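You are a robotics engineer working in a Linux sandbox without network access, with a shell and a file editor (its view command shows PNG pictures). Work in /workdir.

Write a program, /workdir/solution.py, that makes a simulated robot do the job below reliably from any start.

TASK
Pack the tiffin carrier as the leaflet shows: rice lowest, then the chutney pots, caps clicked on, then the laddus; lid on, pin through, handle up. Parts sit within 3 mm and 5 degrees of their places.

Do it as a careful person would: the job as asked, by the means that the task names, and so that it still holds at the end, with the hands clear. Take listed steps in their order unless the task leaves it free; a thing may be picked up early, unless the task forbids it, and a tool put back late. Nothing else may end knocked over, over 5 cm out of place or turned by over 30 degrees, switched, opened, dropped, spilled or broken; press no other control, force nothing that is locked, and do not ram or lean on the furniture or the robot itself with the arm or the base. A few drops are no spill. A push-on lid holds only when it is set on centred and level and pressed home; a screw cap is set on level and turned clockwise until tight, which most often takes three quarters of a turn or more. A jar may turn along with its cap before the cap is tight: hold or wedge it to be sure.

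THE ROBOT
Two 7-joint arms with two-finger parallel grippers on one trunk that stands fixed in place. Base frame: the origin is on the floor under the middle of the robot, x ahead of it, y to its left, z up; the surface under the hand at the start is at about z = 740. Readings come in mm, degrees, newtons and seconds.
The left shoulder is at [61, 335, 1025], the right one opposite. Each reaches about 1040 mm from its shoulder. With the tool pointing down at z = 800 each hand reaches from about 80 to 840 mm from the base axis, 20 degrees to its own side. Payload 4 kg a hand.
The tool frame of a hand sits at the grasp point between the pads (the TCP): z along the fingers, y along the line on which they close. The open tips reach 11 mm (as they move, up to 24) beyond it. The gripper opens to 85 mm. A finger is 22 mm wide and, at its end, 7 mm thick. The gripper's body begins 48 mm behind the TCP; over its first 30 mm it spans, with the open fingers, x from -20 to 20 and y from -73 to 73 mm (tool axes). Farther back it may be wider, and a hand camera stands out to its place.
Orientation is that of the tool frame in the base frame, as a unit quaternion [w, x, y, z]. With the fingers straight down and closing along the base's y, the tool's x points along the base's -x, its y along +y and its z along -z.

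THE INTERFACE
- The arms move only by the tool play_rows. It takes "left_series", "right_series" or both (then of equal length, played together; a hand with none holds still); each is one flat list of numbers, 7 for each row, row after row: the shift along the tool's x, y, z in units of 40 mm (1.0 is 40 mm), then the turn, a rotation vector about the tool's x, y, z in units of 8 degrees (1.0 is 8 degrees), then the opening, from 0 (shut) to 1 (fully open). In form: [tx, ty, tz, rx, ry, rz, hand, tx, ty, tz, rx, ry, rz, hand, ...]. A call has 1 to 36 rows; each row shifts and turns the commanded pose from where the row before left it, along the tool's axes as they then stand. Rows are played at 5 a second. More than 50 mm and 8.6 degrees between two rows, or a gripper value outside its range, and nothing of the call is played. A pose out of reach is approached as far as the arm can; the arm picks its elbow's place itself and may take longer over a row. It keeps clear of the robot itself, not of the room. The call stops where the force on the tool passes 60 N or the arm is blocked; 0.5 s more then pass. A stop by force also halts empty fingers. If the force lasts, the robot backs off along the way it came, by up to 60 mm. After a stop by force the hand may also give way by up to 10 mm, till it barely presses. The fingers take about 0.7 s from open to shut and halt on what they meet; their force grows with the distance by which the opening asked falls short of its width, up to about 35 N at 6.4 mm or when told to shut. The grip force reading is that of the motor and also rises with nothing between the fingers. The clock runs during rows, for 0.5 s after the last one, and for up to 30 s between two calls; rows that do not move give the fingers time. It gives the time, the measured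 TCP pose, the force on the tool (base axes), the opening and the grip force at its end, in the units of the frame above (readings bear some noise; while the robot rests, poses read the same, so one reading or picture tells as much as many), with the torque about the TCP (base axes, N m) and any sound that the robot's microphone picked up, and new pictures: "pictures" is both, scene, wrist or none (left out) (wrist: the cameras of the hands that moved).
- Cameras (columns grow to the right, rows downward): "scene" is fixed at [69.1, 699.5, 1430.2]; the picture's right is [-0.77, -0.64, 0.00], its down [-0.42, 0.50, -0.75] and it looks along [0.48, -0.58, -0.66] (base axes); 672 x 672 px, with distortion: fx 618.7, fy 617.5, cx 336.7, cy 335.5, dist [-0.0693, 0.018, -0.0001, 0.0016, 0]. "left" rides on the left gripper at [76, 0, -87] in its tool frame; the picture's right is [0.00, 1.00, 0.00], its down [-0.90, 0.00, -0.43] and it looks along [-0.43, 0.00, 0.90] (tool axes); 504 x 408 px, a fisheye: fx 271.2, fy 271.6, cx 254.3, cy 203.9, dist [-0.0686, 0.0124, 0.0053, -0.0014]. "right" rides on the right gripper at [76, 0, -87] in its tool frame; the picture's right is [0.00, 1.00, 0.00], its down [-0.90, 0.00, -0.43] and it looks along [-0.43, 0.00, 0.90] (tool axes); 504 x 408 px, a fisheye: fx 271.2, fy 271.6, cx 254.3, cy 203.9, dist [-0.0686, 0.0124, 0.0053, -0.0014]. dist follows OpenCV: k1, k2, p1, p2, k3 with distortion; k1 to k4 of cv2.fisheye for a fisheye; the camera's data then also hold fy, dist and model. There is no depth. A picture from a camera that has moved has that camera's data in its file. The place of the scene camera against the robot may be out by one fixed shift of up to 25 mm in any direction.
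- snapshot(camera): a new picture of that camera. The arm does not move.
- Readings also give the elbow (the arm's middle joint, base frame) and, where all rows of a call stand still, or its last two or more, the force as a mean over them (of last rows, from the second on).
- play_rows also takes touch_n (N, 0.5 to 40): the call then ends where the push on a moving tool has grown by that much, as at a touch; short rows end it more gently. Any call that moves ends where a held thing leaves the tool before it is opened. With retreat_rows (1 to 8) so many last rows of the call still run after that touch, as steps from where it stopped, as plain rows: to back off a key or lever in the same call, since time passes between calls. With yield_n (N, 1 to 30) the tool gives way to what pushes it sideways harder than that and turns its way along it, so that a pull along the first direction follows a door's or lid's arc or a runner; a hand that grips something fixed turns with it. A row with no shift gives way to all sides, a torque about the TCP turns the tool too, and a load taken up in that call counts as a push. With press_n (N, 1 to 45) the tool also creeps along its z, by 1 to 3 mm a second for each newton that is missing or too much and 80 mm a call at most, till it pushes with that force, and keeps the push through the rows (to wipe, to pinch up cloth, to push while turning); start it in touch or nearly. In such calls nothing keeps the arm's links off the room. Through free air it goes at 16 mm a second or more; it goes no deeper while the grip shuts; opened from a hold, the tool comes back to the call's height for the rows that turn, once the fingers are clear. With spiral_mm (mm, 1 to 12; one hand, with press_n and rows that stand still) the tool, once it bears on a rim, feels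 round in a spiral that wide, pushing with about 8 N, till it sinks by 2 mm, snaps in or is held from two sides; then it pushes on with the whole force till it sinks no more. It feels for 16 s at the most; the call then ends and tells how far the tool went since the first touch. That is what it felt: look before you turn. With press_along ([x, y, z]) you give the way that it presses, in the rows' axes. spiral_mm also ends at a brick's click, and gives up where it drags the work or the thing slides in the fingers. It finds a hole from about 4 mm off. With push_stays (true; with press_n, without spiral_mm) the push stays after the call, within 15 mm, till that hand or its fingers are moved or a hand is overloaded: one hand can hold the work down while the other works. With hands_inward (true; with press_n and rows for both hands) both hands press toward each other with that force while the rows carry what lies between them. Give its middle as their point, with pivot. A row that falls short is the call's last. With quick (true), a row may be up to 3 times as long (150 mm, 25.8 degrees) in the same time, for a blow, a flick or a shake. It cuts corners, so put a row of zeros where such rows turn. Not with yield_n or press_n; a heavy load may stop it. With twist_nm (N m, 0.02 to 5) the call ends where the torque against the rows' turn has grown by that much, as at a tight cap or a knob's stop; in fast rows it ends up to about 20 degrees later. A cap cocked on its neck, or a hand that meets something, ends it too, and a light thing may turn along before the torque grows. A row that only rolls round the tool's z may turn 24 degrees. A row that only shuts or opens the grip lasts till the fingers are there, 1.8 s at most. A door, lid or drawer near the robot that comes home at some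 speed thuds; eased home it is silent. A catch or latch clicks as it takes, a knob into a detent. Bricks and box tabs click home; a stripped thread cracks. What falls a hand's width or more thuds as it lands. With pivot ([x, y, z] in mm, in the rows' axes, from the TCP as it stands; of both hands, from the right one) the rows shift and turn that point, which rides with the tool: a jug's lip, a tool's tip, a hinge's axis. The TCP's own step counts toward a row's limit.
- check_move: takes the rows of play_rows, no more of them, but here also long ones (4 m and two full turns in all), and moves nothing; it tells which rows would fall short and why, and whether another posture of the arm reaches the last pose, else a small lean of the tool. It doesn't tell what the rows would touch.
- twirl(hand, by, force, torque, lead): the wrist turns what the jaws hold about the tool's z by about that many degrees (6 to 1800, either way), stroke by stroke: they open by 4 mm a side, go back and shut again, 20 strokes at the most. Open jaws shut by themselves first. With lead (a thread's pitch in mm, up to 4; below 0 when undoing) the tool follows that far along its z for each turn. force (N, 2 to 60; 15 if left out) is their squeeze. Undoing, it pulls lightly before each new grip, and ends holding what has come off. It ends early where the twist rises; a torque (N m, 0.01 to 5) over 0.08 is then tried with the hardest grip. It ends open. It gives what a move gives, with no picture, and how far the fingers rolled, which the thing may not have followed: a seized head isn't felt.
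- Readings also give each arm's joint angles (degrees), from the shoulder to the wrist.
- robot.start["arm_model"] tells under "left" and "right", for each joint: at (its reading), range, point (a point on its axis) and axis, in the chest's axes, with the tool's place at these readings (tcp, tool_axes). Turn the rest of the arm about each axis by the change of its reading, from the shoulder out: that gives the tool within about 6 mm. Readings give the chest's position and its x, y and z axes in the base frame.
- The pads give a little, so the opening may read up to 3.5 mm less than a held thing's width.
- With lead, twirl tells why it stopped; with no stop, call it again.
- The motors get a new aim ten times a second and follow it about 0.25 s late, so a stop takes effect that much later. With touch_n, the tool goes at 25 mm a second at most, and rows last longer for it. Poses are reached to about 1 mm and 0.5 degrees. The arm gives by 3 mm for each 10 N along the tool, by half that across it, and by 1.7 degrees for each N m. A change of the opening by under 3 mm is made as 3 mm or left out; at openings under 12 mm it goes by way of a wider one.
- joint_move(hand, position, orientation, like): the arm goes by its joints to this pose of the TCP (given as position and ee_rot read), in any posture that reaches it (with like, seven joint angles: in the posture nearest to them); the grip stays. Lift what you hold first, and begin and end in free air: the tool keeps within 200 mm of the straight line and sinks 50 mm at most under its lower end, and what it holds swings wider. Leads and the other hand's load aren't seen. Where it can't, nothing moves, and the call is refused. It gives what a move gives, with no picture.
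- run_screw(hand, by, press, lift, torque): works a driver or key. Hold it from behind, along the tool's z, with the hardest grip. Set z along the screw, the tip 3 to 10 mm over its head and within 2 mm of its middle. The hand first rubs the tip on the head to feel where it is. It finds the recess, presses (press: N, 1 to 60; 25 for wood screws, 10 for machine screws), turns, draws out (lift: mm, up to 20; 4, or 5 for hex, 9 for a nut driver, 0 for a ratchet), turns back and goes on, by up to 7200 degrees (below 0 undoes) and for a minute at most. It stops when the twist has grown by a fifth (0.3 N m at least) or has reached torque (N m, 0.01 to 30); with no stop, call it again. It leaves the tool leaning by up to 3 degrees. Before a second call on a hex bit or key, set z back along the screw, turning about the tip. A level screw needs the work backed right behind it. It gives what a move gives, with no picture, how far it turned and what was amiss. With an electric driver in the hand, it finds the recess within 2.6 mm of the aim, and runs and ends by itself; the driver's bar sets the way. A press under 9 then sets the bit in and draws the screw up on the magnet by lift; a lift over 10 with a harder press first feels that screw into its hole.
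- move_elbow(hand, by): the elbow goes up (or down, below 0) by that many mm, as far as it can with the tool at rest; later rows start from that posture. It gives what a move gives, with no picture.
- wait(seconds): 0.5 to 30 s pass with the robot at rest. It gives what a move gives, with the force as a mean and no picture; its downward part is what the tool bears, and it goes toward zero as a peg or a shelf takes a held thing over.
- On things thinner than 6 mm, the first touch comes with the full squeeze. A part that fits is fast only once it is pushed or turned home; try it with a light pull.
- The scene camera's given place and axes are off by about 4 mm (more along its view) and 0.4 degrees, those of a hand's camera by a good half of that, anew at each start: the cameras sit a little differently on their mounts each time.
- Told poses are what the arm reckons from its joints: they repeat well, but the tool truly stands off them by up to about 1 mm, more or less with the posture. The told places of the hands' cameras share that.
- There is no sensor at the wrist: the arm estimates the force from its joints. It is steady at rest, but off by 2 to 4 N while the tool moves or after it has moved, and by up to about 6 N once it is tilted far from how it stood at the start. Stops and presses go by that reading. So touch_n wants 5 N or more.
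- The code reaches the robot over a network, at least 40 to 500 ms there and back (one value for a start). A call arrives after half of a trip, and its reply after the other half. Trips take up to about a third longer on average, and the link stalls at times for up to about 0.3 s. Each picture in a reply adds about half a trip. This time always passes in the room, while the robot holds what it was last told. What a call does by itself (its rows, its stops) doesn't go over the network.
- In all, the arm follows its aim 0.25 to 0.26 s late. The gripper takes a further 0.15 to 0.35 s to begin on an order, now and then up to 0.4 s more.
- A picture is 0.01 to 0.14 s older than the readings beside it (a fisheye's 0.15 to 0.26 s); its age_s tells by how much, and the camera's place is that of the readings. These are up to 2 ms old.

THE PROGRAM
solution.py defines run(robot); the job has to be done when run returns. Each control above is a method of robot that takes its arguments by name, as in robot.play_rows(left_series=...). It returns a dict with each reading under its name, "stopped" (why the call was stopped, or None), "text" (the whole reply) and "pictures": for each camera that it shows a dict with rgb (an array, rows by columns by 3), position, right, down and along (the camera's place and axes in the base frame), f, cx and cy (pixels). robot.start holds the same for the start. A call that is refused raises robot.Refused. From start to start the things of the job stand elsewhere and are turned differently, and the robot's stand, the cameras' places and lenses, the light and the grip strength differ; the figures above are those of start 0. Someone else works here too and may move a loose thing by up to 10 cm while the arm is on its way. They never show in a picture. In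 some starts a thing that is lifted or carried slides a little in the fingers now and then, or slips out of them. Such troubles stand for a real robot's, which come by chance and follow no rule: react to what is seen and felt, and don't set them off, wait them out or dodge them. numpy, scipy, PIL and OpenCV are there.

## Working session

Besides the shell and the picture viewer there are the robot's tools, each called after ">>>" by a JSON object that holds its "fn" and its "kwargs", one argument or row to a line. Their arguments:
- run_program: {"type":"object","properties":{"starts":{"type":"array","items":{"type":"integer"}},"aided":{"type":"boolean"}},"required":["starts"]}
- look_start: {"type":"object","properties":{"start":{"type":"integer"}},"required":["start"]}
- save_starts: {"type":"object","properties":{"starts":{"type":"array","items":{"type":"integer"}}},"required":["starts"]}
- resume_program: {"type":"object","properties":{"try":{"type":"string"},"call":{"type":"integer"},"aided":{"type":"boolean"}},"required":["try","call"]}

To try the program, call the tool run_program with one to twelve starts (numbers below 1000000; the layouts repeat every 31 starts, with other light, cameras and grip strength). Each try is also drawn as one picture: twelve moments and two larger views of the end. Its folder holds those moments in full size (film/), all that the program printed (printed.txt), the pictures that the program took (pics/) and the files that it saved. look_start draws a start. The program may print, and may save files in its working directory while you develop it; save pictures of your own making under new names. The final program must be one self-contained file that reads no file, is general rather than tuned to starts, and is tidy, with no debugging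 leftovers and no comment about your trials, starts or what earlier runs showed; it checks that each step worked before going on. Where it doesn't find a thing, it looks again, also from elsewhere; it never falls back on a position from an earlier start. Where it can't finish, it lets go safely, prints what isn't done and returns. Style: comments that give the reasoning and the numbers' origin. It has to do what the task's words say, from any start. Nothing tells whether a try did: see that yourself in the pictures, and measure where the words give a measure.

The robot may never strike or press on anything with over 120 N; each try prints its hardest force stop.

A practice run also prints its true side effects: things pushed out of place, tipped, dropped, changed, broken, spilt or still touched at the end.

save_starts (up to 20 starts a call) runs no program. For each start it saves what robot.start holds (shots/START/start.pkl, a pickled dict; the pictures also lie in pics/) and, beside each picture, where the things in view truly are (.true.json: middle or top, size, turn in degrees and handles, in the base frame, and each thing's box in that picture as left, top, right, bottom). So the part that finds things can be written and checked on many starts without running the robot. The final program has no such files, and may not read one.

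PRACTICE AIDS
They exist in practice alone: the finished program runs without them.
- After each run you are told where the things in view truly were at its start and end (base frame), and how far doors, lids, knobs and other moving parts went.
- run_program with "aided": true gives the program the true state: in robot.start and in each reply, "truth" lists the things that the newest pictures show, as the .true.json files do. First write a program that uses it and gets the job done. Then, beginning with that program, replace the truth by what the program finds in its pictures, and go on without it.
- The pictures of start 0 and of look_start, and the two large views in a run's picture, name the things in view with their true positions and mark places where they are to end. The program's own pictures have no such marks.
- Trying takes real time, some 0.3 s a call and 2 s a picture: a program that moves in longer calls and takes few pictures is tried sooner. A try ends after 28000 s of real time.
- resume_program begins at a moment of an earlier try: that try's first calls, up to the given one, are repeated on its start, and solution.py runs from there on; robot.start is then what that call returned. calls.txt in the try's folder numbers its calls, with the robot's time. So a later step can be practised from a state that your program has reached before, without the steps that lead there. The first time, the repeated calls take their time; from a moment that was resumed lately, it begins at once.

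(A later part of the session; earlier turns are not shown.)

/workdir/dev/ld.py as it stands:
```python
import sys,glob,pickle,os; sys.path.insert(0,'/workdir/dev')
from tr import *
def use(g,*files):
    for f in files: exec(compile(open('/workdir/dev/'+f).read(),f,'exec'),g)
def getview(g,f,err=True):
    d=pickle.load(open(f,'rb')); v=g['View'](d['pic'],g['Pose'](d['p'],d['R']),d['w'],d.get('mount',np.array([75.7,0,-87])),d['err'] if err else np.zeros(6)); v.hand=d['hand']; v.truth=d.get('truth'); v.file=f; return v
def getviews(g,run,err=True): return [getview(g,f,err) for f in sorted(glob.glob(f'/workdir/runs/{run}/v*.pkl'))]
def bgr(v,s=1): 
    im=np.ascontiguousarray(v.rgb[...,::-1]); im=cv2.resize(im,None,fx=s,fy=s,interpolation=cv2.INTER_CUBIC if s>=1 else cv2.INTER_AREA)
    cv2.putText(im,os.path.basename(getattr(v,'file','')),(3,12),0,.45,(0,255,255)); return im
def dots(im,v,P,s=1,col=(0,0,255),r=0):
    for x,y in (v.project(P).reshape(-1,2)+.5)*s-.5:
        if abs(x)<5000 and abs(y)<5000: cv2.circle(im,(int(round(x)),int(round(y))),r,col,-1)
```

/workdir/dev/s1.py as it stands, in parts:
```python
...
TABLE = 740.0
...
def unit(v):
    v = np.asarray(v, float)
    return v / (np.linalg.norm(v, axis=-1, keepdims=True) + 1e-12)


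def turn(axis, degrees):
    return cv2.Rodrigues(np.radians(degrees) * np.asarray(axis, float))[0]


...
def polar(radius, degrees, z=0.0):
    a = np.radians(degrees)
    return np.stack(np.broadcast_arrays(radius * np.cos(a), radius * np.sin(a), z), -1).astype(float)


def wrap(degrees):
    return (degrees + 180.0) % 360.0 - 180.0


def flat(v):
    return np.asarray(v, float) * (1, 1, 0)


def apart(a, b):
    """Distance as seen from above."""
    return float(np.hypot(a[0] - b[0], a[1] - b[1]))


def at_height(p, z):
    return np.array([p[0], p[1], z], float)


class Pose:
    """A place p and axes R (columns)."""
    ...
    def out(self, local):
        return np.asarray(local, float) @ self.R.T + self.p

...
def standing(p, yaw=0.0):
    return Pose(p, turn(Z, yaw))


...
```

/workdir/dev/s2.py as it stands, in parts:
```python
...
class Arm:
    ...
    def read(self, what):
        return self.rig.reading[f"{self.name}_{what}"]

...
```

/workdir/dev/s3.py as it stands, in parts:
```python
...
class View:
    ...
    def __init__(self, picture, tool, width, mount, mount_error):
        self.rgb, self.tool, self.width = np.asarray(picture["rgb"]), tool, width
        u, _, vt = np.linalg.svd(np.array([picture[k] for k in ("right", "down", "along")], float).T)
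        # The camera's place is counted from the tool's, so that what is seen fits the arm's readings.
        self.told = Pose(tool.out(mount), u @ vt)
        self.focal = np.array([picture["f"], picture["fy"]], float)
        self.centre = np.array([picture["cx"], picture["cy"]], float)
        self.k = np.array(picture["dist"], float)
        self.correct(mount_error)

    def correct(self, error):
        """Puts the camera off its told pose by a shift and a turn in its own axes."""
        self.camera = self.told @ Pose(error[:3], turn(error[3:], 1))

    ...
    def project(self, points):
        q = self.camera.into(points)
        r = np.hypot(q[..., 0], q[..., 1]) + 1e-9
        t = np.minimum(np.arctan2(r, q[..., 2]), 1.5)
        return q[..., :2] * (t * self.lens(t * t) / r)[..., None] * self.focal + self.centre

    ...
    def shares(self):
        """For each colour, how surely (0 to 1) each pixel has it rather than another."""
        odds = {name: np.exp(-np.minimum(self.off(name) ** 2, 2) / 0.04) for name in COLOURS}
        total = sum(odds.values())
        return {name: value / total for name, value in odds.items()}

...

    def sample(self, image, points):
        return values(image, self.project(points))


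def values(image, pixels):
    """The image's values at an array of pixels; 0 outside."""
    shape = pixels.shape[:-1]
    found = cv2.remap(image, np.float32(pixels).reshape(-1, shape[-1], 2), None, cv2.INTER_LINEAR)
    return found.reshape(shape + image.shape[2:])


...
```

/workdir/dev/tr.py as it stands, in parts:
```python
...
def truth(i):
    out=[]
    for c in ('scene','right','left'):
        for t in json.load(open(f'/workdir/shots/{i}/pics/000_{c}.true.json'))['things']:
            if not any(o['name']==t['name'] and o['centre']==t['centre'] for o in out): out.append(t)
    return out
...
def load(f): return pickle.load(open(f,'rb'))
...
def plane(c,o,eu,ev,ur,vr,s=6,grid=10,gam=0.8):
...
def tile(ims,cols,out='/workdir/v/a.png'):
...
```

```bash
cd /workdir && ls runs && ls runs/020_start2 && python3 -c "
import sys; sys.path.insert(0,'dev')
from tr import *
for t in truth(2): print(t)
"
```

```text
003_start5
004_start0
005_start0
006_start0
007_start0
008_start0
009_start0
009_start25
009_start4
010_start1
011_start1
012_start1
013_start1
014_start1
015_start1
016_start1
017_start1
018_start1
019_start1
020_start10
020_start11
020_start13
020_start17
020_start2
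020_start22
calls.txt
film
film.png
log.txt
pics
printed.txt
solution.py
v006.pkl
v008.pkl
v010.pkl
v012.pkl
v014.pkl
v016.pkl
v018.pkl
v021.pkl
v024.pkl
v026.pkl
v028.pkl
v030.pkl
v032.pkl
v034.pkl
v036.pkl
v038.pkl
v040.pkl
v043.pkl
{'name': 'tiffin frame', 'centre': [600.0, -42.0, 843.0], 'size': [149.0, 142.0, 207.0], 'yaw': -93.0, 'tilt': 0, 'foot_top_z': [740.0, 947.0], 'box': [301, 167, 380, 314]}
{'name': 'rice tier', 'centre': [452.0, 154.0, 767.0], 'size': [138.0, 138.0, 55.0], 'yaw': 19.0, 'tilt': 0, 'foot_top_z': [740.0, 795.0], 'box': [335, 341, 427, 433]}
{'name': 'tiffin tier', 'centre': [636.0, 127.0, 767.0], 'size': [138.0, 138.0, 55.0], 'yaw': -94.0, 'tilt': 0, 'foot_top_z': [740.0, 795.0], 'box': [237, 295, 322, 379]}
{'name': 'tiffin tier', 'centre': [641.0, 325.0, 767.0], 'size': [138.0, 138.0, 55.0], 'yaw': -85.0, 'tilt': 0, 'foot_top_z': [740.0, 795.0], 'box': [168, 386, 266, 485]}
{'name': 'chutney pot', 'centre': [446.0, -320.0, 755.0], 'size': [46.0, 46.0, 30.0], 'yaw': 159.0, 'tilt': 0, 'foot_top_z': [740.0, 770.0], 'box': [453, 193, 478, 218]}
{'name': 'chutney pot', 'centre': [464.0, -100.0, 755.0], 'size': [46.0, 46.0, 30.0], 'yaw': -61.0, 'tilt': 0, 'foot_top_z': [740.0, 770.0], 'box': [410, 263, 437, 293]}
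{'name': 'chutney pot', 'centre': [765.0, -339.0, 755.0], 'size': [46.0, 46.0, 30.0], 'yaw': -122.0, 'tilt': 0, 'foot_top_z': [740.0, 770.0], 'box': [312, 150, 334, 174]}
{'name': 'laddu', 'centre': [511.0, -242.0, 759.0], 'size': [41.0, 39.0, 39.0], 'yaw': 55.0, 'tilt': 0, 'foot_top_z': [740.0, 779.0], 'box': [412, 210, 433, 232]}
{'name': 'laddu', 'centre': [723.0, -107.0, 759.0], 'size': [41.0, 39.0, 39.0], 'yaw': 5.0, 'tilt': 0, 'foot_top_z': [740.0, 779.0], 'box': [284, 225, 306, 247]}
{'name': 'laddu', 'centre': [550.0, -442.0, 759.0], 'size': [41.0, 39.0, 39.0], 'yaw': 45.0, 'tilt': 0, 'foot_top_z': [740.0, 779.0]}
{'name': 'laddu', 'centre': [493.0, -508.0, 759.0], 'size': [41.0, 39.0, 39.0], 'yaw': -96.0, 'tilt': 0, 'foot_top_z': [740.0, 779.0], 'box': [459, 139, 477, 158]}
{'name': 'tiffin lid', 'centre': [457.0, 351.0, 755.0], 'size': [138.0, 138.0, 30.0], 'yaw': -72.0, 'tilt': 0, 'foot_top_z': [740.0, 770.0], 'box': [277, 458, 375, 552]}
{'name': 'locking pin', 'centre': [794.0, -95.0, 746.0], 'size': [208.0, 17.0, 17.0], 'yaw': 82.0, 'tilt': 5, 'foot_top_z': [734.0, 758.0], 'box': [223, 205, 290, 270]}
{'name': 'blue pot cap', 'centre': [846.0, -43.0, 745.0], 'size': [53.0, 53.0, 11.0], 'yaw': 117.0, 'tilt': 0, 'foot_top_z': [740.0, 751.0], 'box': [209, 233, 237, 257]}
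{'name': 'blue pot cap', 'centre': [609.0, -267.0, 745.0], 'size': [53.0, 53.0, 11.0], 'yaw': 4.0, 'tilt': 0, 'foot_top_z': [740.0, 751.0], 'box': [366, 194, 385, 216]}
{'name': 'blue pot cap', 'centre': [446.0, -432.0, 745.0], 'size': [53.0, 53.0, 11.0], 'yaw': 179.0, 'tilt': 0, 'foot_top_z': [740.0, 751.0], 'box': [466, 168, 491, 187]}
```

View /workdir/start0/pics/000_scene.png

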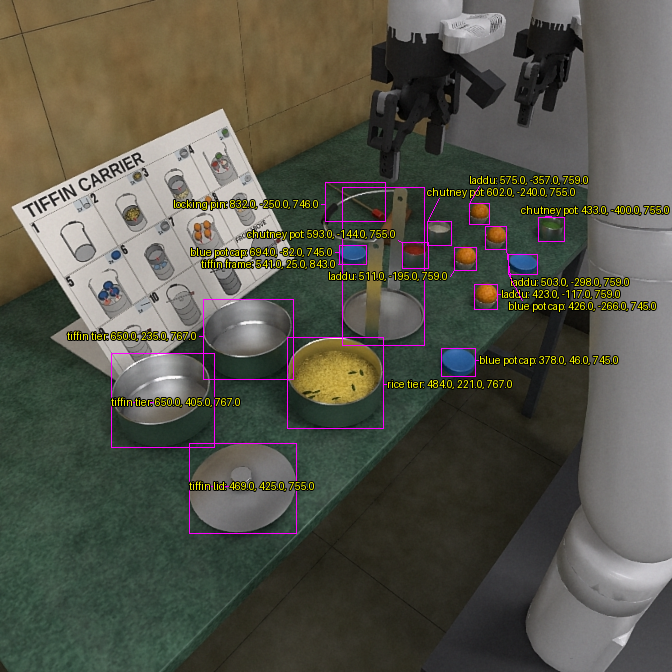

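```bash
cd /workdir && cat > dev/t2.py <<'E'
from ld import *
use(globals(),'s1.py','s3.py')
vs=getviews(globals(),sys.argv[1])
idx=[int(a) for a in sys.argv[3:]] or range(len(vs))
tile([bgr(vs[i],float(sys.argv[2])) for i in idx],4 if len(idx)>6 else 3)
E
cd dev && python3 t2.py 020_start2 0.8 0 1 2 3 8 9 10 11 12 13 14 15
```

```text
(no output)
```

View /workdir/v/a.png

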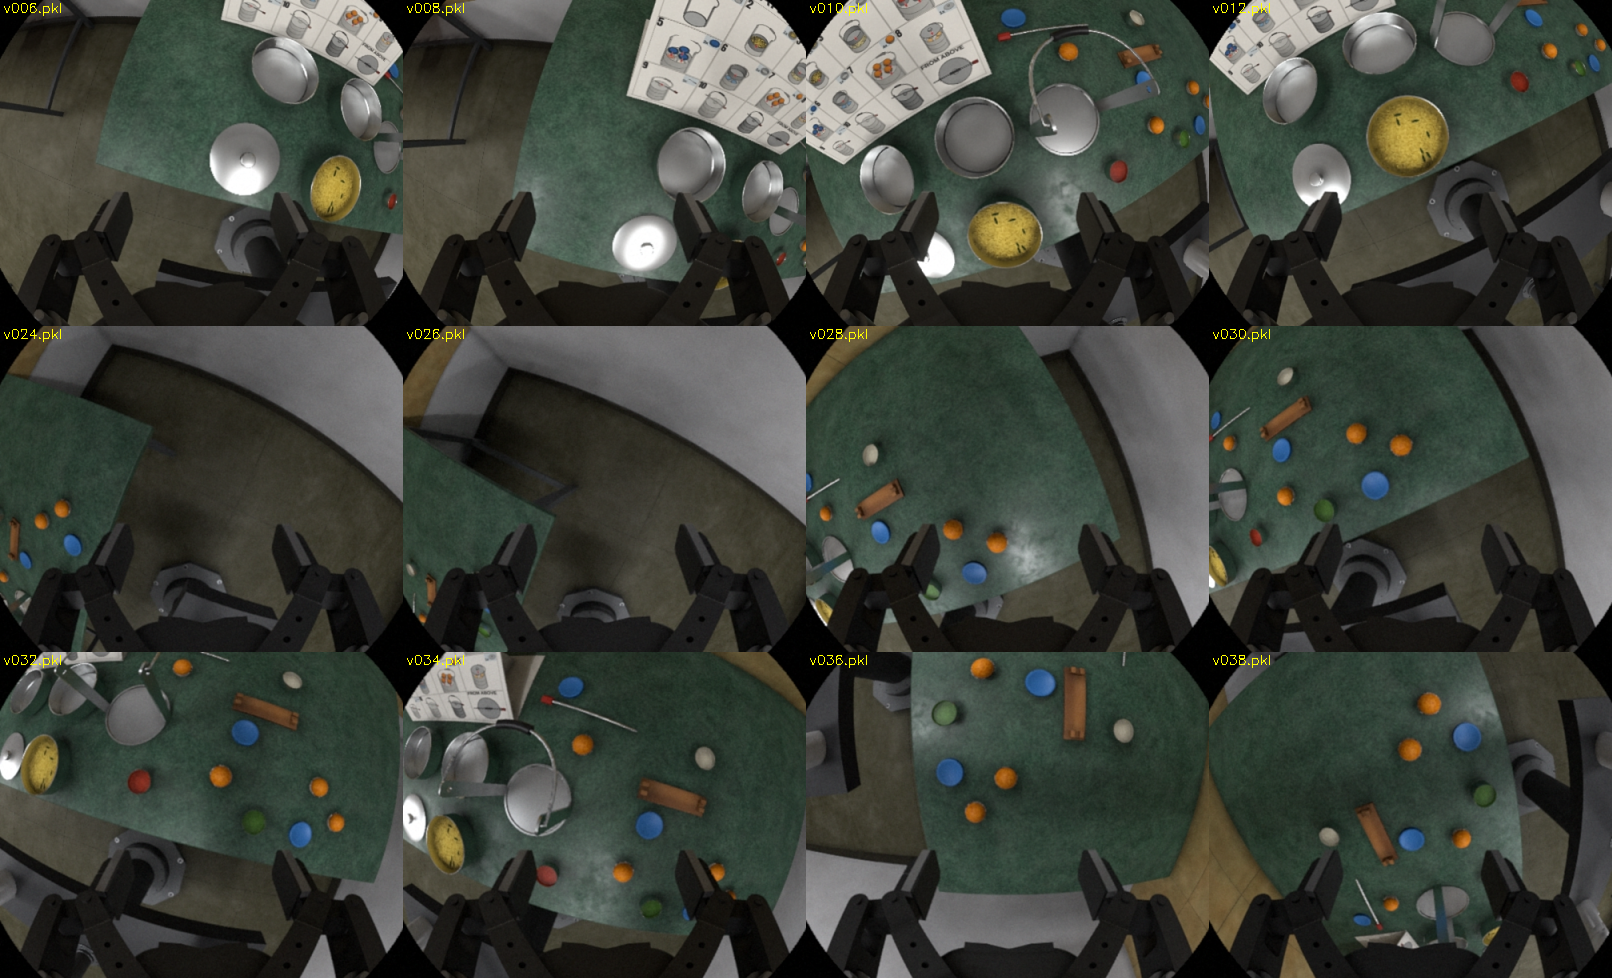

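```bash
cd /workdir/dev && cat > lay.py <<'E'
from ld import *
use(globals(),'s1.py')
def draw(i,s=0.3):
    im=np.full((int(850*s),int(1500*s),3),255,np.uint8)
    P=lambda p:(int((750-p[1])*s),int((1000-p[0])*s))
    for t in truth(i):
        c=np.array(t['centre']);n=t['name']
        col={'rice tier':(0,200,220),'tiffin tier':(120,120,120),'tiffin lid':(200,100,200),'laddu':(0,120,255),'blue pot cap':(255,0,0),'chutney pot':(0,150,0)}.get(n,(0,0,0))
        if n in('locking pin','pin rest'):
            L=t['size'][0]/2; d=polar(L,t['yaw']); cv2.line(im,P(c-d),P(c+d),(0,0,255) if n[0]=='l' else (30,80,140),1 if n[0]=='l' else 8)
            if n[0]=='l': cv2.circle(im,P(c+d*.88),3,(0,0,255),-1)
        else:
            cv2.circle(im,P(c),int(t['size'][1]/2*s),col,1)
            if n=='tiffin frame':
                f=standing(c,t['yaw']); cv2.polylines(im,[np.int32([P(f.out((79*np.cos(a),98*np.sin(a),0))) for a in np.linspace(0,np.pi,12)])],False,(0,0,0),2); cv2.line(im,P(c),P(f.out((110,0,0))),(0,0,255),1)
    cv2.putText(im,str(i),(3,15),0,.5,(0,0,0)); cv2.rectangle(im,(0,0),(im.shape[1]-1,im.shape[0]-1),(200,200,200))
    for y in(335,-335): cv2.circle(im,P((61,y)),int(620*s),(220,220,220),1)
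    return im
tile([draw(i,.27) for i in range(31)],4)
print([(i,[ (round(t['centre'][0]),round(t['centre'][1]),round(t['yaw'])) for t in truth(i) if t['name']=='tiffin frame'][0]) for i in range(31)])
E
python3 lay.py
```

```text
[(0, (541, 25, -68)), (1, (573, -39, -93)), (2, (600, -42, -93)), (3, (649, -23, 157)), (4, (470, 34, -100)), (5, (558, -32, -97)), (6, (677, 53, -26)), (7, (543, 18, -89)), (8, (585, 89, -87)), (9, (596, 58, 87)), (10, (489, -414, -134)), (11, (586, 74, 121)), (12, (637, 45, -102)), (13, (568, -50, -90)), (14, (605, 113, -95)), (15, (596, -113, -88)), (16, (519, 59, -70)), (17, (482, 83, -17)), (18, (610, -36, 5)), (19, (536, 0, 0)), (20, (564, 107, -92)), (21, (659, 60, 93)), (22, (559, -74, 176)), (23, (599, 65, -81)), (24, (603, 45, -91)), (25, (493, -507, 26)), (26, (558, -83, 127)), (27, (548, -117, -172)), (28, (549, -77, 14)), (29, (646, 75, -2)), (30, (568, 50, -90))]
```

View /workdir/v/a.png

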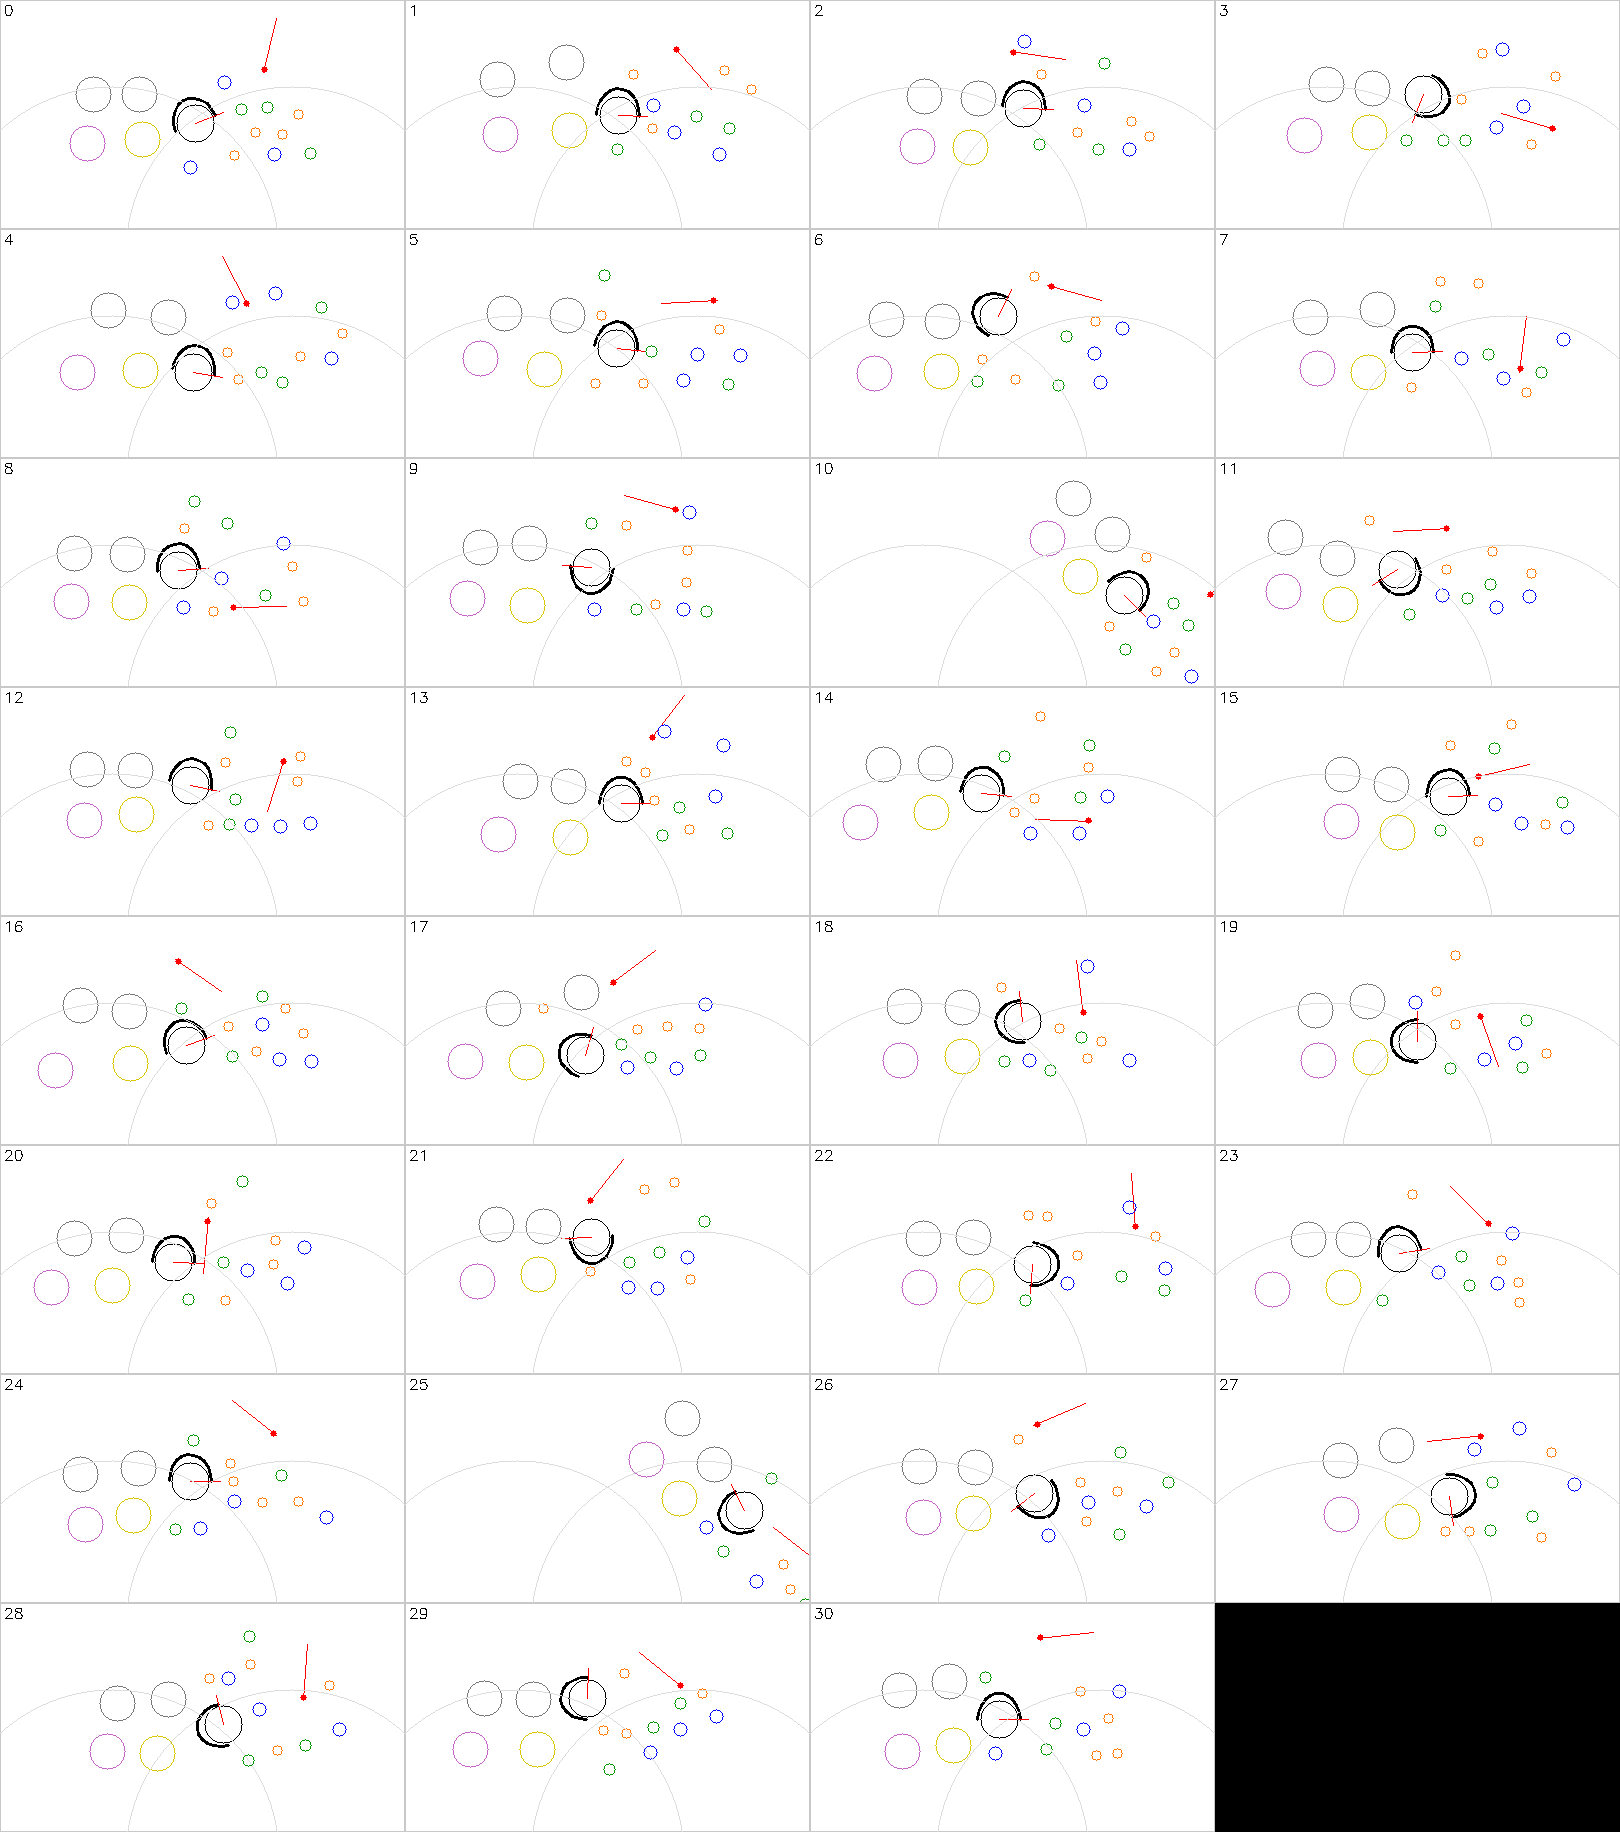

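```bash
cd /workdir/dev
cat > t3.py <<'E'
from ld import *
use(globals(),'s1.py','s3.py')
cal=pickle.load(open('cal020.pkl','rb'))
def views(s):
    vs=getviews(globals(),f'020_start{s}')
    for v in vs:
        e=cal.get((s,v.hand)); v.correct(e if e is not None else np.zeros(6))
    return vs
if __name__=='__main__':
    ims=[]
    for s in (2,11,13,17):
        vs=views(s); t=[t for t in truth(s) if t['name']=='tiffin frame'][0]
        F=standing(at_height(t['centre'],TABLE),t['yaw'])
        vs.sort(key=lambda v:np.linalg.norm(v.project(F.out((0,40,190)))-(252,150)))
        for v in vs[:2]:
            ev=F.R@np.array([0,np.cos(np.radians(10)),-np.sin(np.radians(10))])
            ims.append(plane(v,F.out((0,0,200)),F.R[:,0],ev,(-100,100),(-30,115),s=2.6,grid=20))
    tile(ims,3)
E
python3 t3.py
```

```text
(no output)
```

View /workdir/v/a.png

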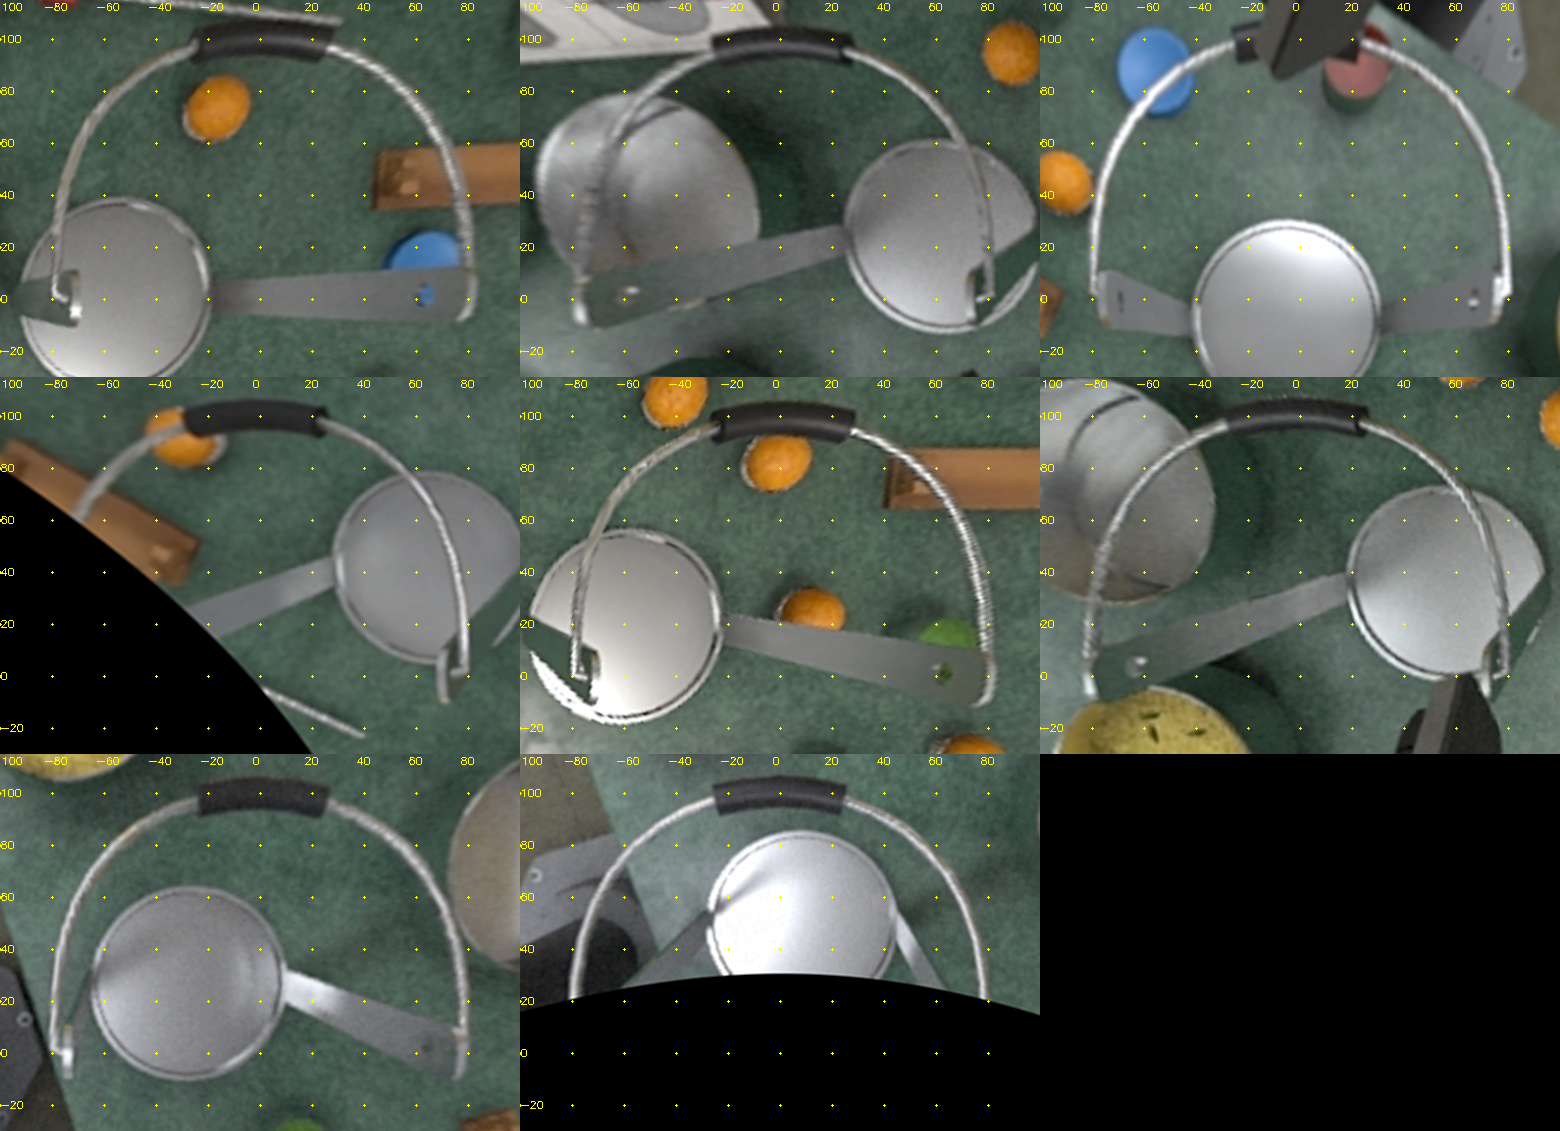

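```bash
cd /workdir/dev && python3 - <<'E'
s=open('s3.py').read()
s=s.replace("""        self.correct(mount_error)

    def correct""","""        self.edge_maps = {}
        self.correct(mount_error)

    def correct""")
s=s.replace("""    def sample(self, image, points):""","""    def edges(self, colour, blur):
        \"\"\"Per pixel the edge's strength (up to 1) and doubled direction, as a vector.

        Doubling makes dark-to-light and light-to-dark alike, as mirroring
        steel needs, and lets a pattern's edges cancel. With a colour, only
        the borders of that colour count.
        \"\"\"
        if (colour, blur) not in self.edge_maps:
            if blur:
                field = cv2.GaussianBlur(self.edges(colour, 0), (0, 0), blur) * np.hypot(1, blur / 1.3)
            else:
                image = self.shares[colour] if colour else self.tones
                dx, dy = (np.atleast_3d(cv2.Scharr(image, -1, *order, scale=1 / 32)) for order in ((1, 0), (0, 1)))
                field = np.dstack([(dx * dx - dy * dy).sum(2), 2 * (dx * dy).sum(2)])
                size = np.linalg.norm(field, axis=2) ** 0.5 + 1e-6
                field *= (self.shown / size / (size + E0))[..., None]  # the table's mottling stays under 0.05
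            self.edge_maps[colour, blur] = np.float32(field)
        return self.edge_maps[colour, blur]

    def sample(self, image, points):""")
open('s3.py','w').write(s)
E
cat > s4.py <<'E'
# ------------------------------------------------------------------ things
E0=0.2
def edge(points, tangents, radius=0.0, wall=0.0):
    """An outline's rows: point, tangent, radius of the rounding about it, height of a wall under it."""
    return np.column_stack([points, tangents, np.full((len(points), 2), (radius, wall))])


def ring(radius, z, count, **shape):
    around = np.arange(count) * 360 / count
    return edge(polar(radius, around, z), polar(1, around + 90), **shape)


def rod(points, radius):
    along = unit(np.gradient(points, axis=0))
    return np.vstack([edge(points, along, radius), edge(points, -along, radius)])


HA=[79,99,.7,200,2.2]
def handle_line(degrees, raised):
    """Points along the handle's arch in frame axes, with the handle raised from level by an angle."""
    x, y, _ = polar(1, np.asarray(degrees, float)).T
    return np.outer(HA[0] * x, X) + np.outer(HA[1] * y ** HA[2], turn(X, raised) @ Y) + HA[3] * Z


def handle_outline(raised=-10):
    wire = np.concatenate([np.arange(1, 10, 1.5), np.arange(11, 68, 3)])
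    return np.vstack([rod(handle_line(wire, raised), HA[4]), rod(handle_line(180 - wire, raised), HA[4]),
                      rod(handle_line(np.arange(74, 107, 4), raised), 5.5)])


def contour(outline, pose, camera):
    """The outline's points as seen from the camera's place, and their tangents."""
    points, tangents = pose.out(outline[:, :3]), outline[:, 3:6] @ pose.R.T
    rays = points - camera
    outward = unit(np.cross(rays, tangents))
    radius, wall = outline[:, 6:7], outline[:, 7:8]
    radius = radius / np.sqrt(np.maximum(1 - radius ** 2 / (rays ** 2).sum(1, keepdims=True), 0.1))
    return points + radius * outward - wall * pose.R[:, 2] * (outward @ pose.R[:, 2:] < 0), tangents


def evidence(outline, colour, pose, views, moves=np.zeros((1, 6)), grain=0.0):
    """The summed edge strength along the outline for each small move, and how many points are in view.

    A move is a shift and a turn about the pose's place; `grain` blurs by that many mm.
    """
    total, count = np.zeros(len(moves)), 0
    for v in views:
        points, tangents = contour(outline, pose, v.camera.p)
        pixels = v.project(points)
        seen = values(v.shown, pixels) > 0.99
        if not seen.any():
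            continue
        points, (x, y) = points[seen], unit(v.project(points + tangents) - pixels)[seen].T
        blur = grain * v.focal[0] / np.linalg.norm(points.mean(0) - v.camera.p)
        moved = points + moves[:, None, :3] + np.cross(np.radians(moves[:, None, 3:]), points - pose.p)
        found = v.sample(v.edges(colour, int(2 ** np.round(np.log2(blur + 1e-6)))), moved)
        total += found[..., 0] @ (y * y - x * x) - found[..., 1] @ (2 * x * y)
        count += len(points)
    return total, count


def fit_outline(outline, colour, pose, views, freedoms):
    """The pose that puts the outline on the pictures' edges, and their mean strength there.

    Each freedom is a move (see `evidence`) as large as may be needed. They
    are tried on ever finer grids; a small cost keeps what isn't seen as it was.
    """
    freedoms = np.array(freedoms, float)
    across = (41, 15, 9, 5, 5)[len(freedoms) - 1]
    grid = np.array(list(product(np.linspace(-1, 1, across), repeat=len(freedoms))))
    lever = np.radians(np.linalg.norm(outline[:, :3], axis=1).mean() / 2)
    reach = np.linalg.norm(freedoms * (1, 1, 1, lever, lever, lever), axis=1).max()
    span, gone = 1.0, np.zeros(len(freedoms))
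    while span * reach > 0.25:
        step = 2 * span / (across - 1)
        total, _ = evidence(outline, colour, pose, views, span * grid @ freedoms, 0.5 * step * reach)
        best = span * grid[np.argmax(total - ((gone + span * grid) ** 2).sum(1))]
        move = best @ freedoms
        pose, gone, span = Pose(pose.p + move[:3], turn(move[3:], 1) @ pose.R), gone + best, 1.3 * step
    total, count = evidence(outline, colour, pose, views)
    return pose, total[0] / max(count, len(outline) / 4)


def shifts(size, *axes):
    return [(*size * axis, 0, 0, 0) for axis in axes]


def turns(size, *axes):
    return [(0, 0, 0, *size * axis) for axis in axes]
E
cat > t4.py <<'E'
from t3 import *
use(globals(),'s1.py','s3.py','s4.py')
import time
def views(s):
    vs=getviews(globals(),f'020_start{s}')
    for v in vs:
        e=cal.get((s,v.hand)); v.correct(e if e is not None else np.zeros(6))
    return vs
OUT={'laddu':(ring(0,19.5,48,radius=19.5),'orange'),'blue pot cap':(ring(26.5,11,48,wall=11),'blue'),'chutney pot':(ring(23,30,48),None),
 'rice tier':(ring(69,55,96),None),'tiffin tier':(ring(69,55,96),None),'tiffin lid':(ring(69,6,96),None),'tiffin frame':(np.vstack([ring(71,6,96),handle_outline()]),None)}
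def tr_things(vs):
    out=[]
    for v in vs[::-1]:
        for t in v.truth or []:
            if not any(o['name']==t['name'] and apart(o['centre'],t['centre'])<5 for o in out): out.append(t)
    return out
def good(vs,P):
    return [v for v in vs if np.linalg.norm(v.project(P)-(252,170))<190 and v.sample(v.shown,P[None])[0]>.5]
if __name__=='__main__':
  res={}
  rng=np.random.default_rng(0)
  for s in (2,11,13,17,10):
    vs=views(s); t0=time.time()
    for t in tr_things(vs):
        if t['name'] not in OUT: continue
        o,c=OUT[t['name']]; P=standing(at_height(t['centre'],TABLE),t['yaw'])
        for hand in('left','right'):
            if cal.get((s,hand)) is None: continue
            g=good([v for v in vs if v.hand==hand],P.p)
            if len(g)<2: continue
            fr=t['name']=='tiffin frame'
            p,q=fit_outline(o,c,P.moved(rng.uniform(-3,3,3)),g,shifts(6,X,Y,Z))
            if fr: p,q=fit_outline(o,c,p,g,shifts(3,X,Y)+turns(4,Z))
            sv=[fit_outline(o,c,P.moved(flat(rng.uniform(-3,3,3))),[v],shifts(6,X,Y)) for v in g]
            res.setdefault(t['name'],[]).append([*(p.p-P.p),wrap(p.yaw-P.yaw),q,np.median([apart(a.p,P.p) for a,_ in sv]),max(apart(a.p,P.p) for a,_ in sv),min(b for _,b in sv)])
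    print(s,time.time()-t0)
  np.set_printoptions(precision=2,suppress=True,linewidth=150)
  for k,r in res.items(): r=np.array(r); print(k,len(r),'\n mean',r.mean(0),'\n sd  ',r.std(0),'\n max ',np.abs(r).max(0))
E
python3 t4.py
```

```text
Traceback (most recent call last):
  File "/workdir/dev/t4.py", line 9, in <module>
    OUT={'laddu':(ring(0,19.5,48,radius=19.5),'orange'),'blue pot cap':(ring(26.5,11,48,wall=11),'blue'),'chutney pot':(ring(23,30,48),None),
                  ~~~~^^^^^^^^^^^^^^^^^^^^^^^
TypeError: ring() got multiple values for argument 'radius'
```

```bash
cd /workdir/dev && sed -i 's/def edge(points, tangents, radius=0.0, wall=0.0)/def edge(points, tangents, rounding=0.0, wall=0.0)/; s/(len(points), 2), (radius, wall))/(len(points), 2), (rounding, wall))/' s4.py && sed -i 's/radius=19.5/rounding=19.5/' t4.py && python3 t4.py
```

```text
2 2.336165189743042
11 1.9430561065673828
13 1.8159611225128174
17 1.8460583686828613
10 1.4124901294708252
tiffin frame 9 
 mean [-0.13 -0.17  1.72  0.19  0.43  1.2   1.52  0.38] 
 sd   [0.73 0.81 0.98 0.72 0.03 0.57 0.69 0.03] 
 max  [1.05 2.02 4.31 1.72 0.47 2.32 2.97 0.42]
rice tier 6 
 mean [ 0.61 -0.38 -2.37  0.    0.5   1.46  3.03  0.44] 
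 sd   [0.62 1.05 1.74 0.   0.02 0.84 1.39 0.03] 
 max  [1.18 1.63 5.6  0.   0.53 3.11 4.22 0.47]
tiffin tier 9 
 mean [ 0.2  -0.21 -0.59  0.    0.51  1.18  2.02  0.46] 
 sd   [0.56 0.58 0.67 0.   0.03 0.37 0.7  0.03] 
 max  [0.82 0.87 1.28 0.   0.56 1.9  3.46 0.54]
chutney pot 21 
 mean [ 0.13 -0.48 -1.52  0.    0.51  1.29  1.77  0.46] 
 sd   [0.73 0.61 0.85 0.   0.07 0.47 0.68 0.08] 
 max  [1.42 1.67 3.35 0.   0.62 2.4  3.46 0.59]
laddu 28 
 mean [-0.08  0.86  0.99  0.    0.26  4.33  6.25  0.22] 
 sd   [1.84 2.15 5.3  0.   0.05 1.16 1.96 0.06] 
 max  [ 4.82  4.95  9.16  0.    0.38  7.09 11.37  0.28]
tiffin lid 6 
 mean [-0.05  0.22  1.66  0.    0.51  0.71  1.03  0.46] 
 sd   [0.76 1.2  0.87 0.   0.03 0.37 0.39 0.03] 
 max  [1.2  2.88 3.53 0.   0.56 1.17 1.55 0.51]
blue pot cap 16 
 mean [-0.17 -0.09  0.12  0.    0.59  1.09  1.66  0.52] 
 sd   [0.78 0.76 0.65 0.   0.1  0.52 0.63 0.14] 
 max  [1.75 1.9  1.62 0.   0.67 2.63 2.97 0.67]
```

```bash
cd /workdir/dev && cat > t5.py <<'E'
from t4 import *
ims=[]
for s in (2,11,13):
    vs=views(s)
    for name in ('laddu','chutney pot','blue pot cap'):
        for t in [t for t in tr_things(vs) if t['name']==name][:3 if name=='chutney pot' else 1]:
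            P=standing(at_height(t['centre'],TABLE)); g=good([v for v in vs if v.hand=='right'],P.p)
            if not g: continue
            v=min(g,key=lambda v:np.linalg.norm(v.camera.p-P.p)); o,c=OUT[name]
            p,q=fit_outline(o,c,P,[v],shifts(5,X,Y))
            x,y=np.int32(v.project(P.p+15*Z)); S=4; h=38
            im=bgr(v,S); dots(im,v,contour(o,p,v.camera.p)[0],S,r=1)
            cut=lambda im:cv2.getRectSubPix(im,(2*h*S,2*h*S),(float(x*S),float(y*S)))
            ims.append(cut(im))
            if name=='laddu': ims.append(cut(cv2.resize(np.uint8(255*np.dstack([v.shares[k] for k in('wood','rice','orange')])),None,fx=S,fy=S)))
tile(ims,6)
E
python3 t5.py
```

```text
(no output)
```

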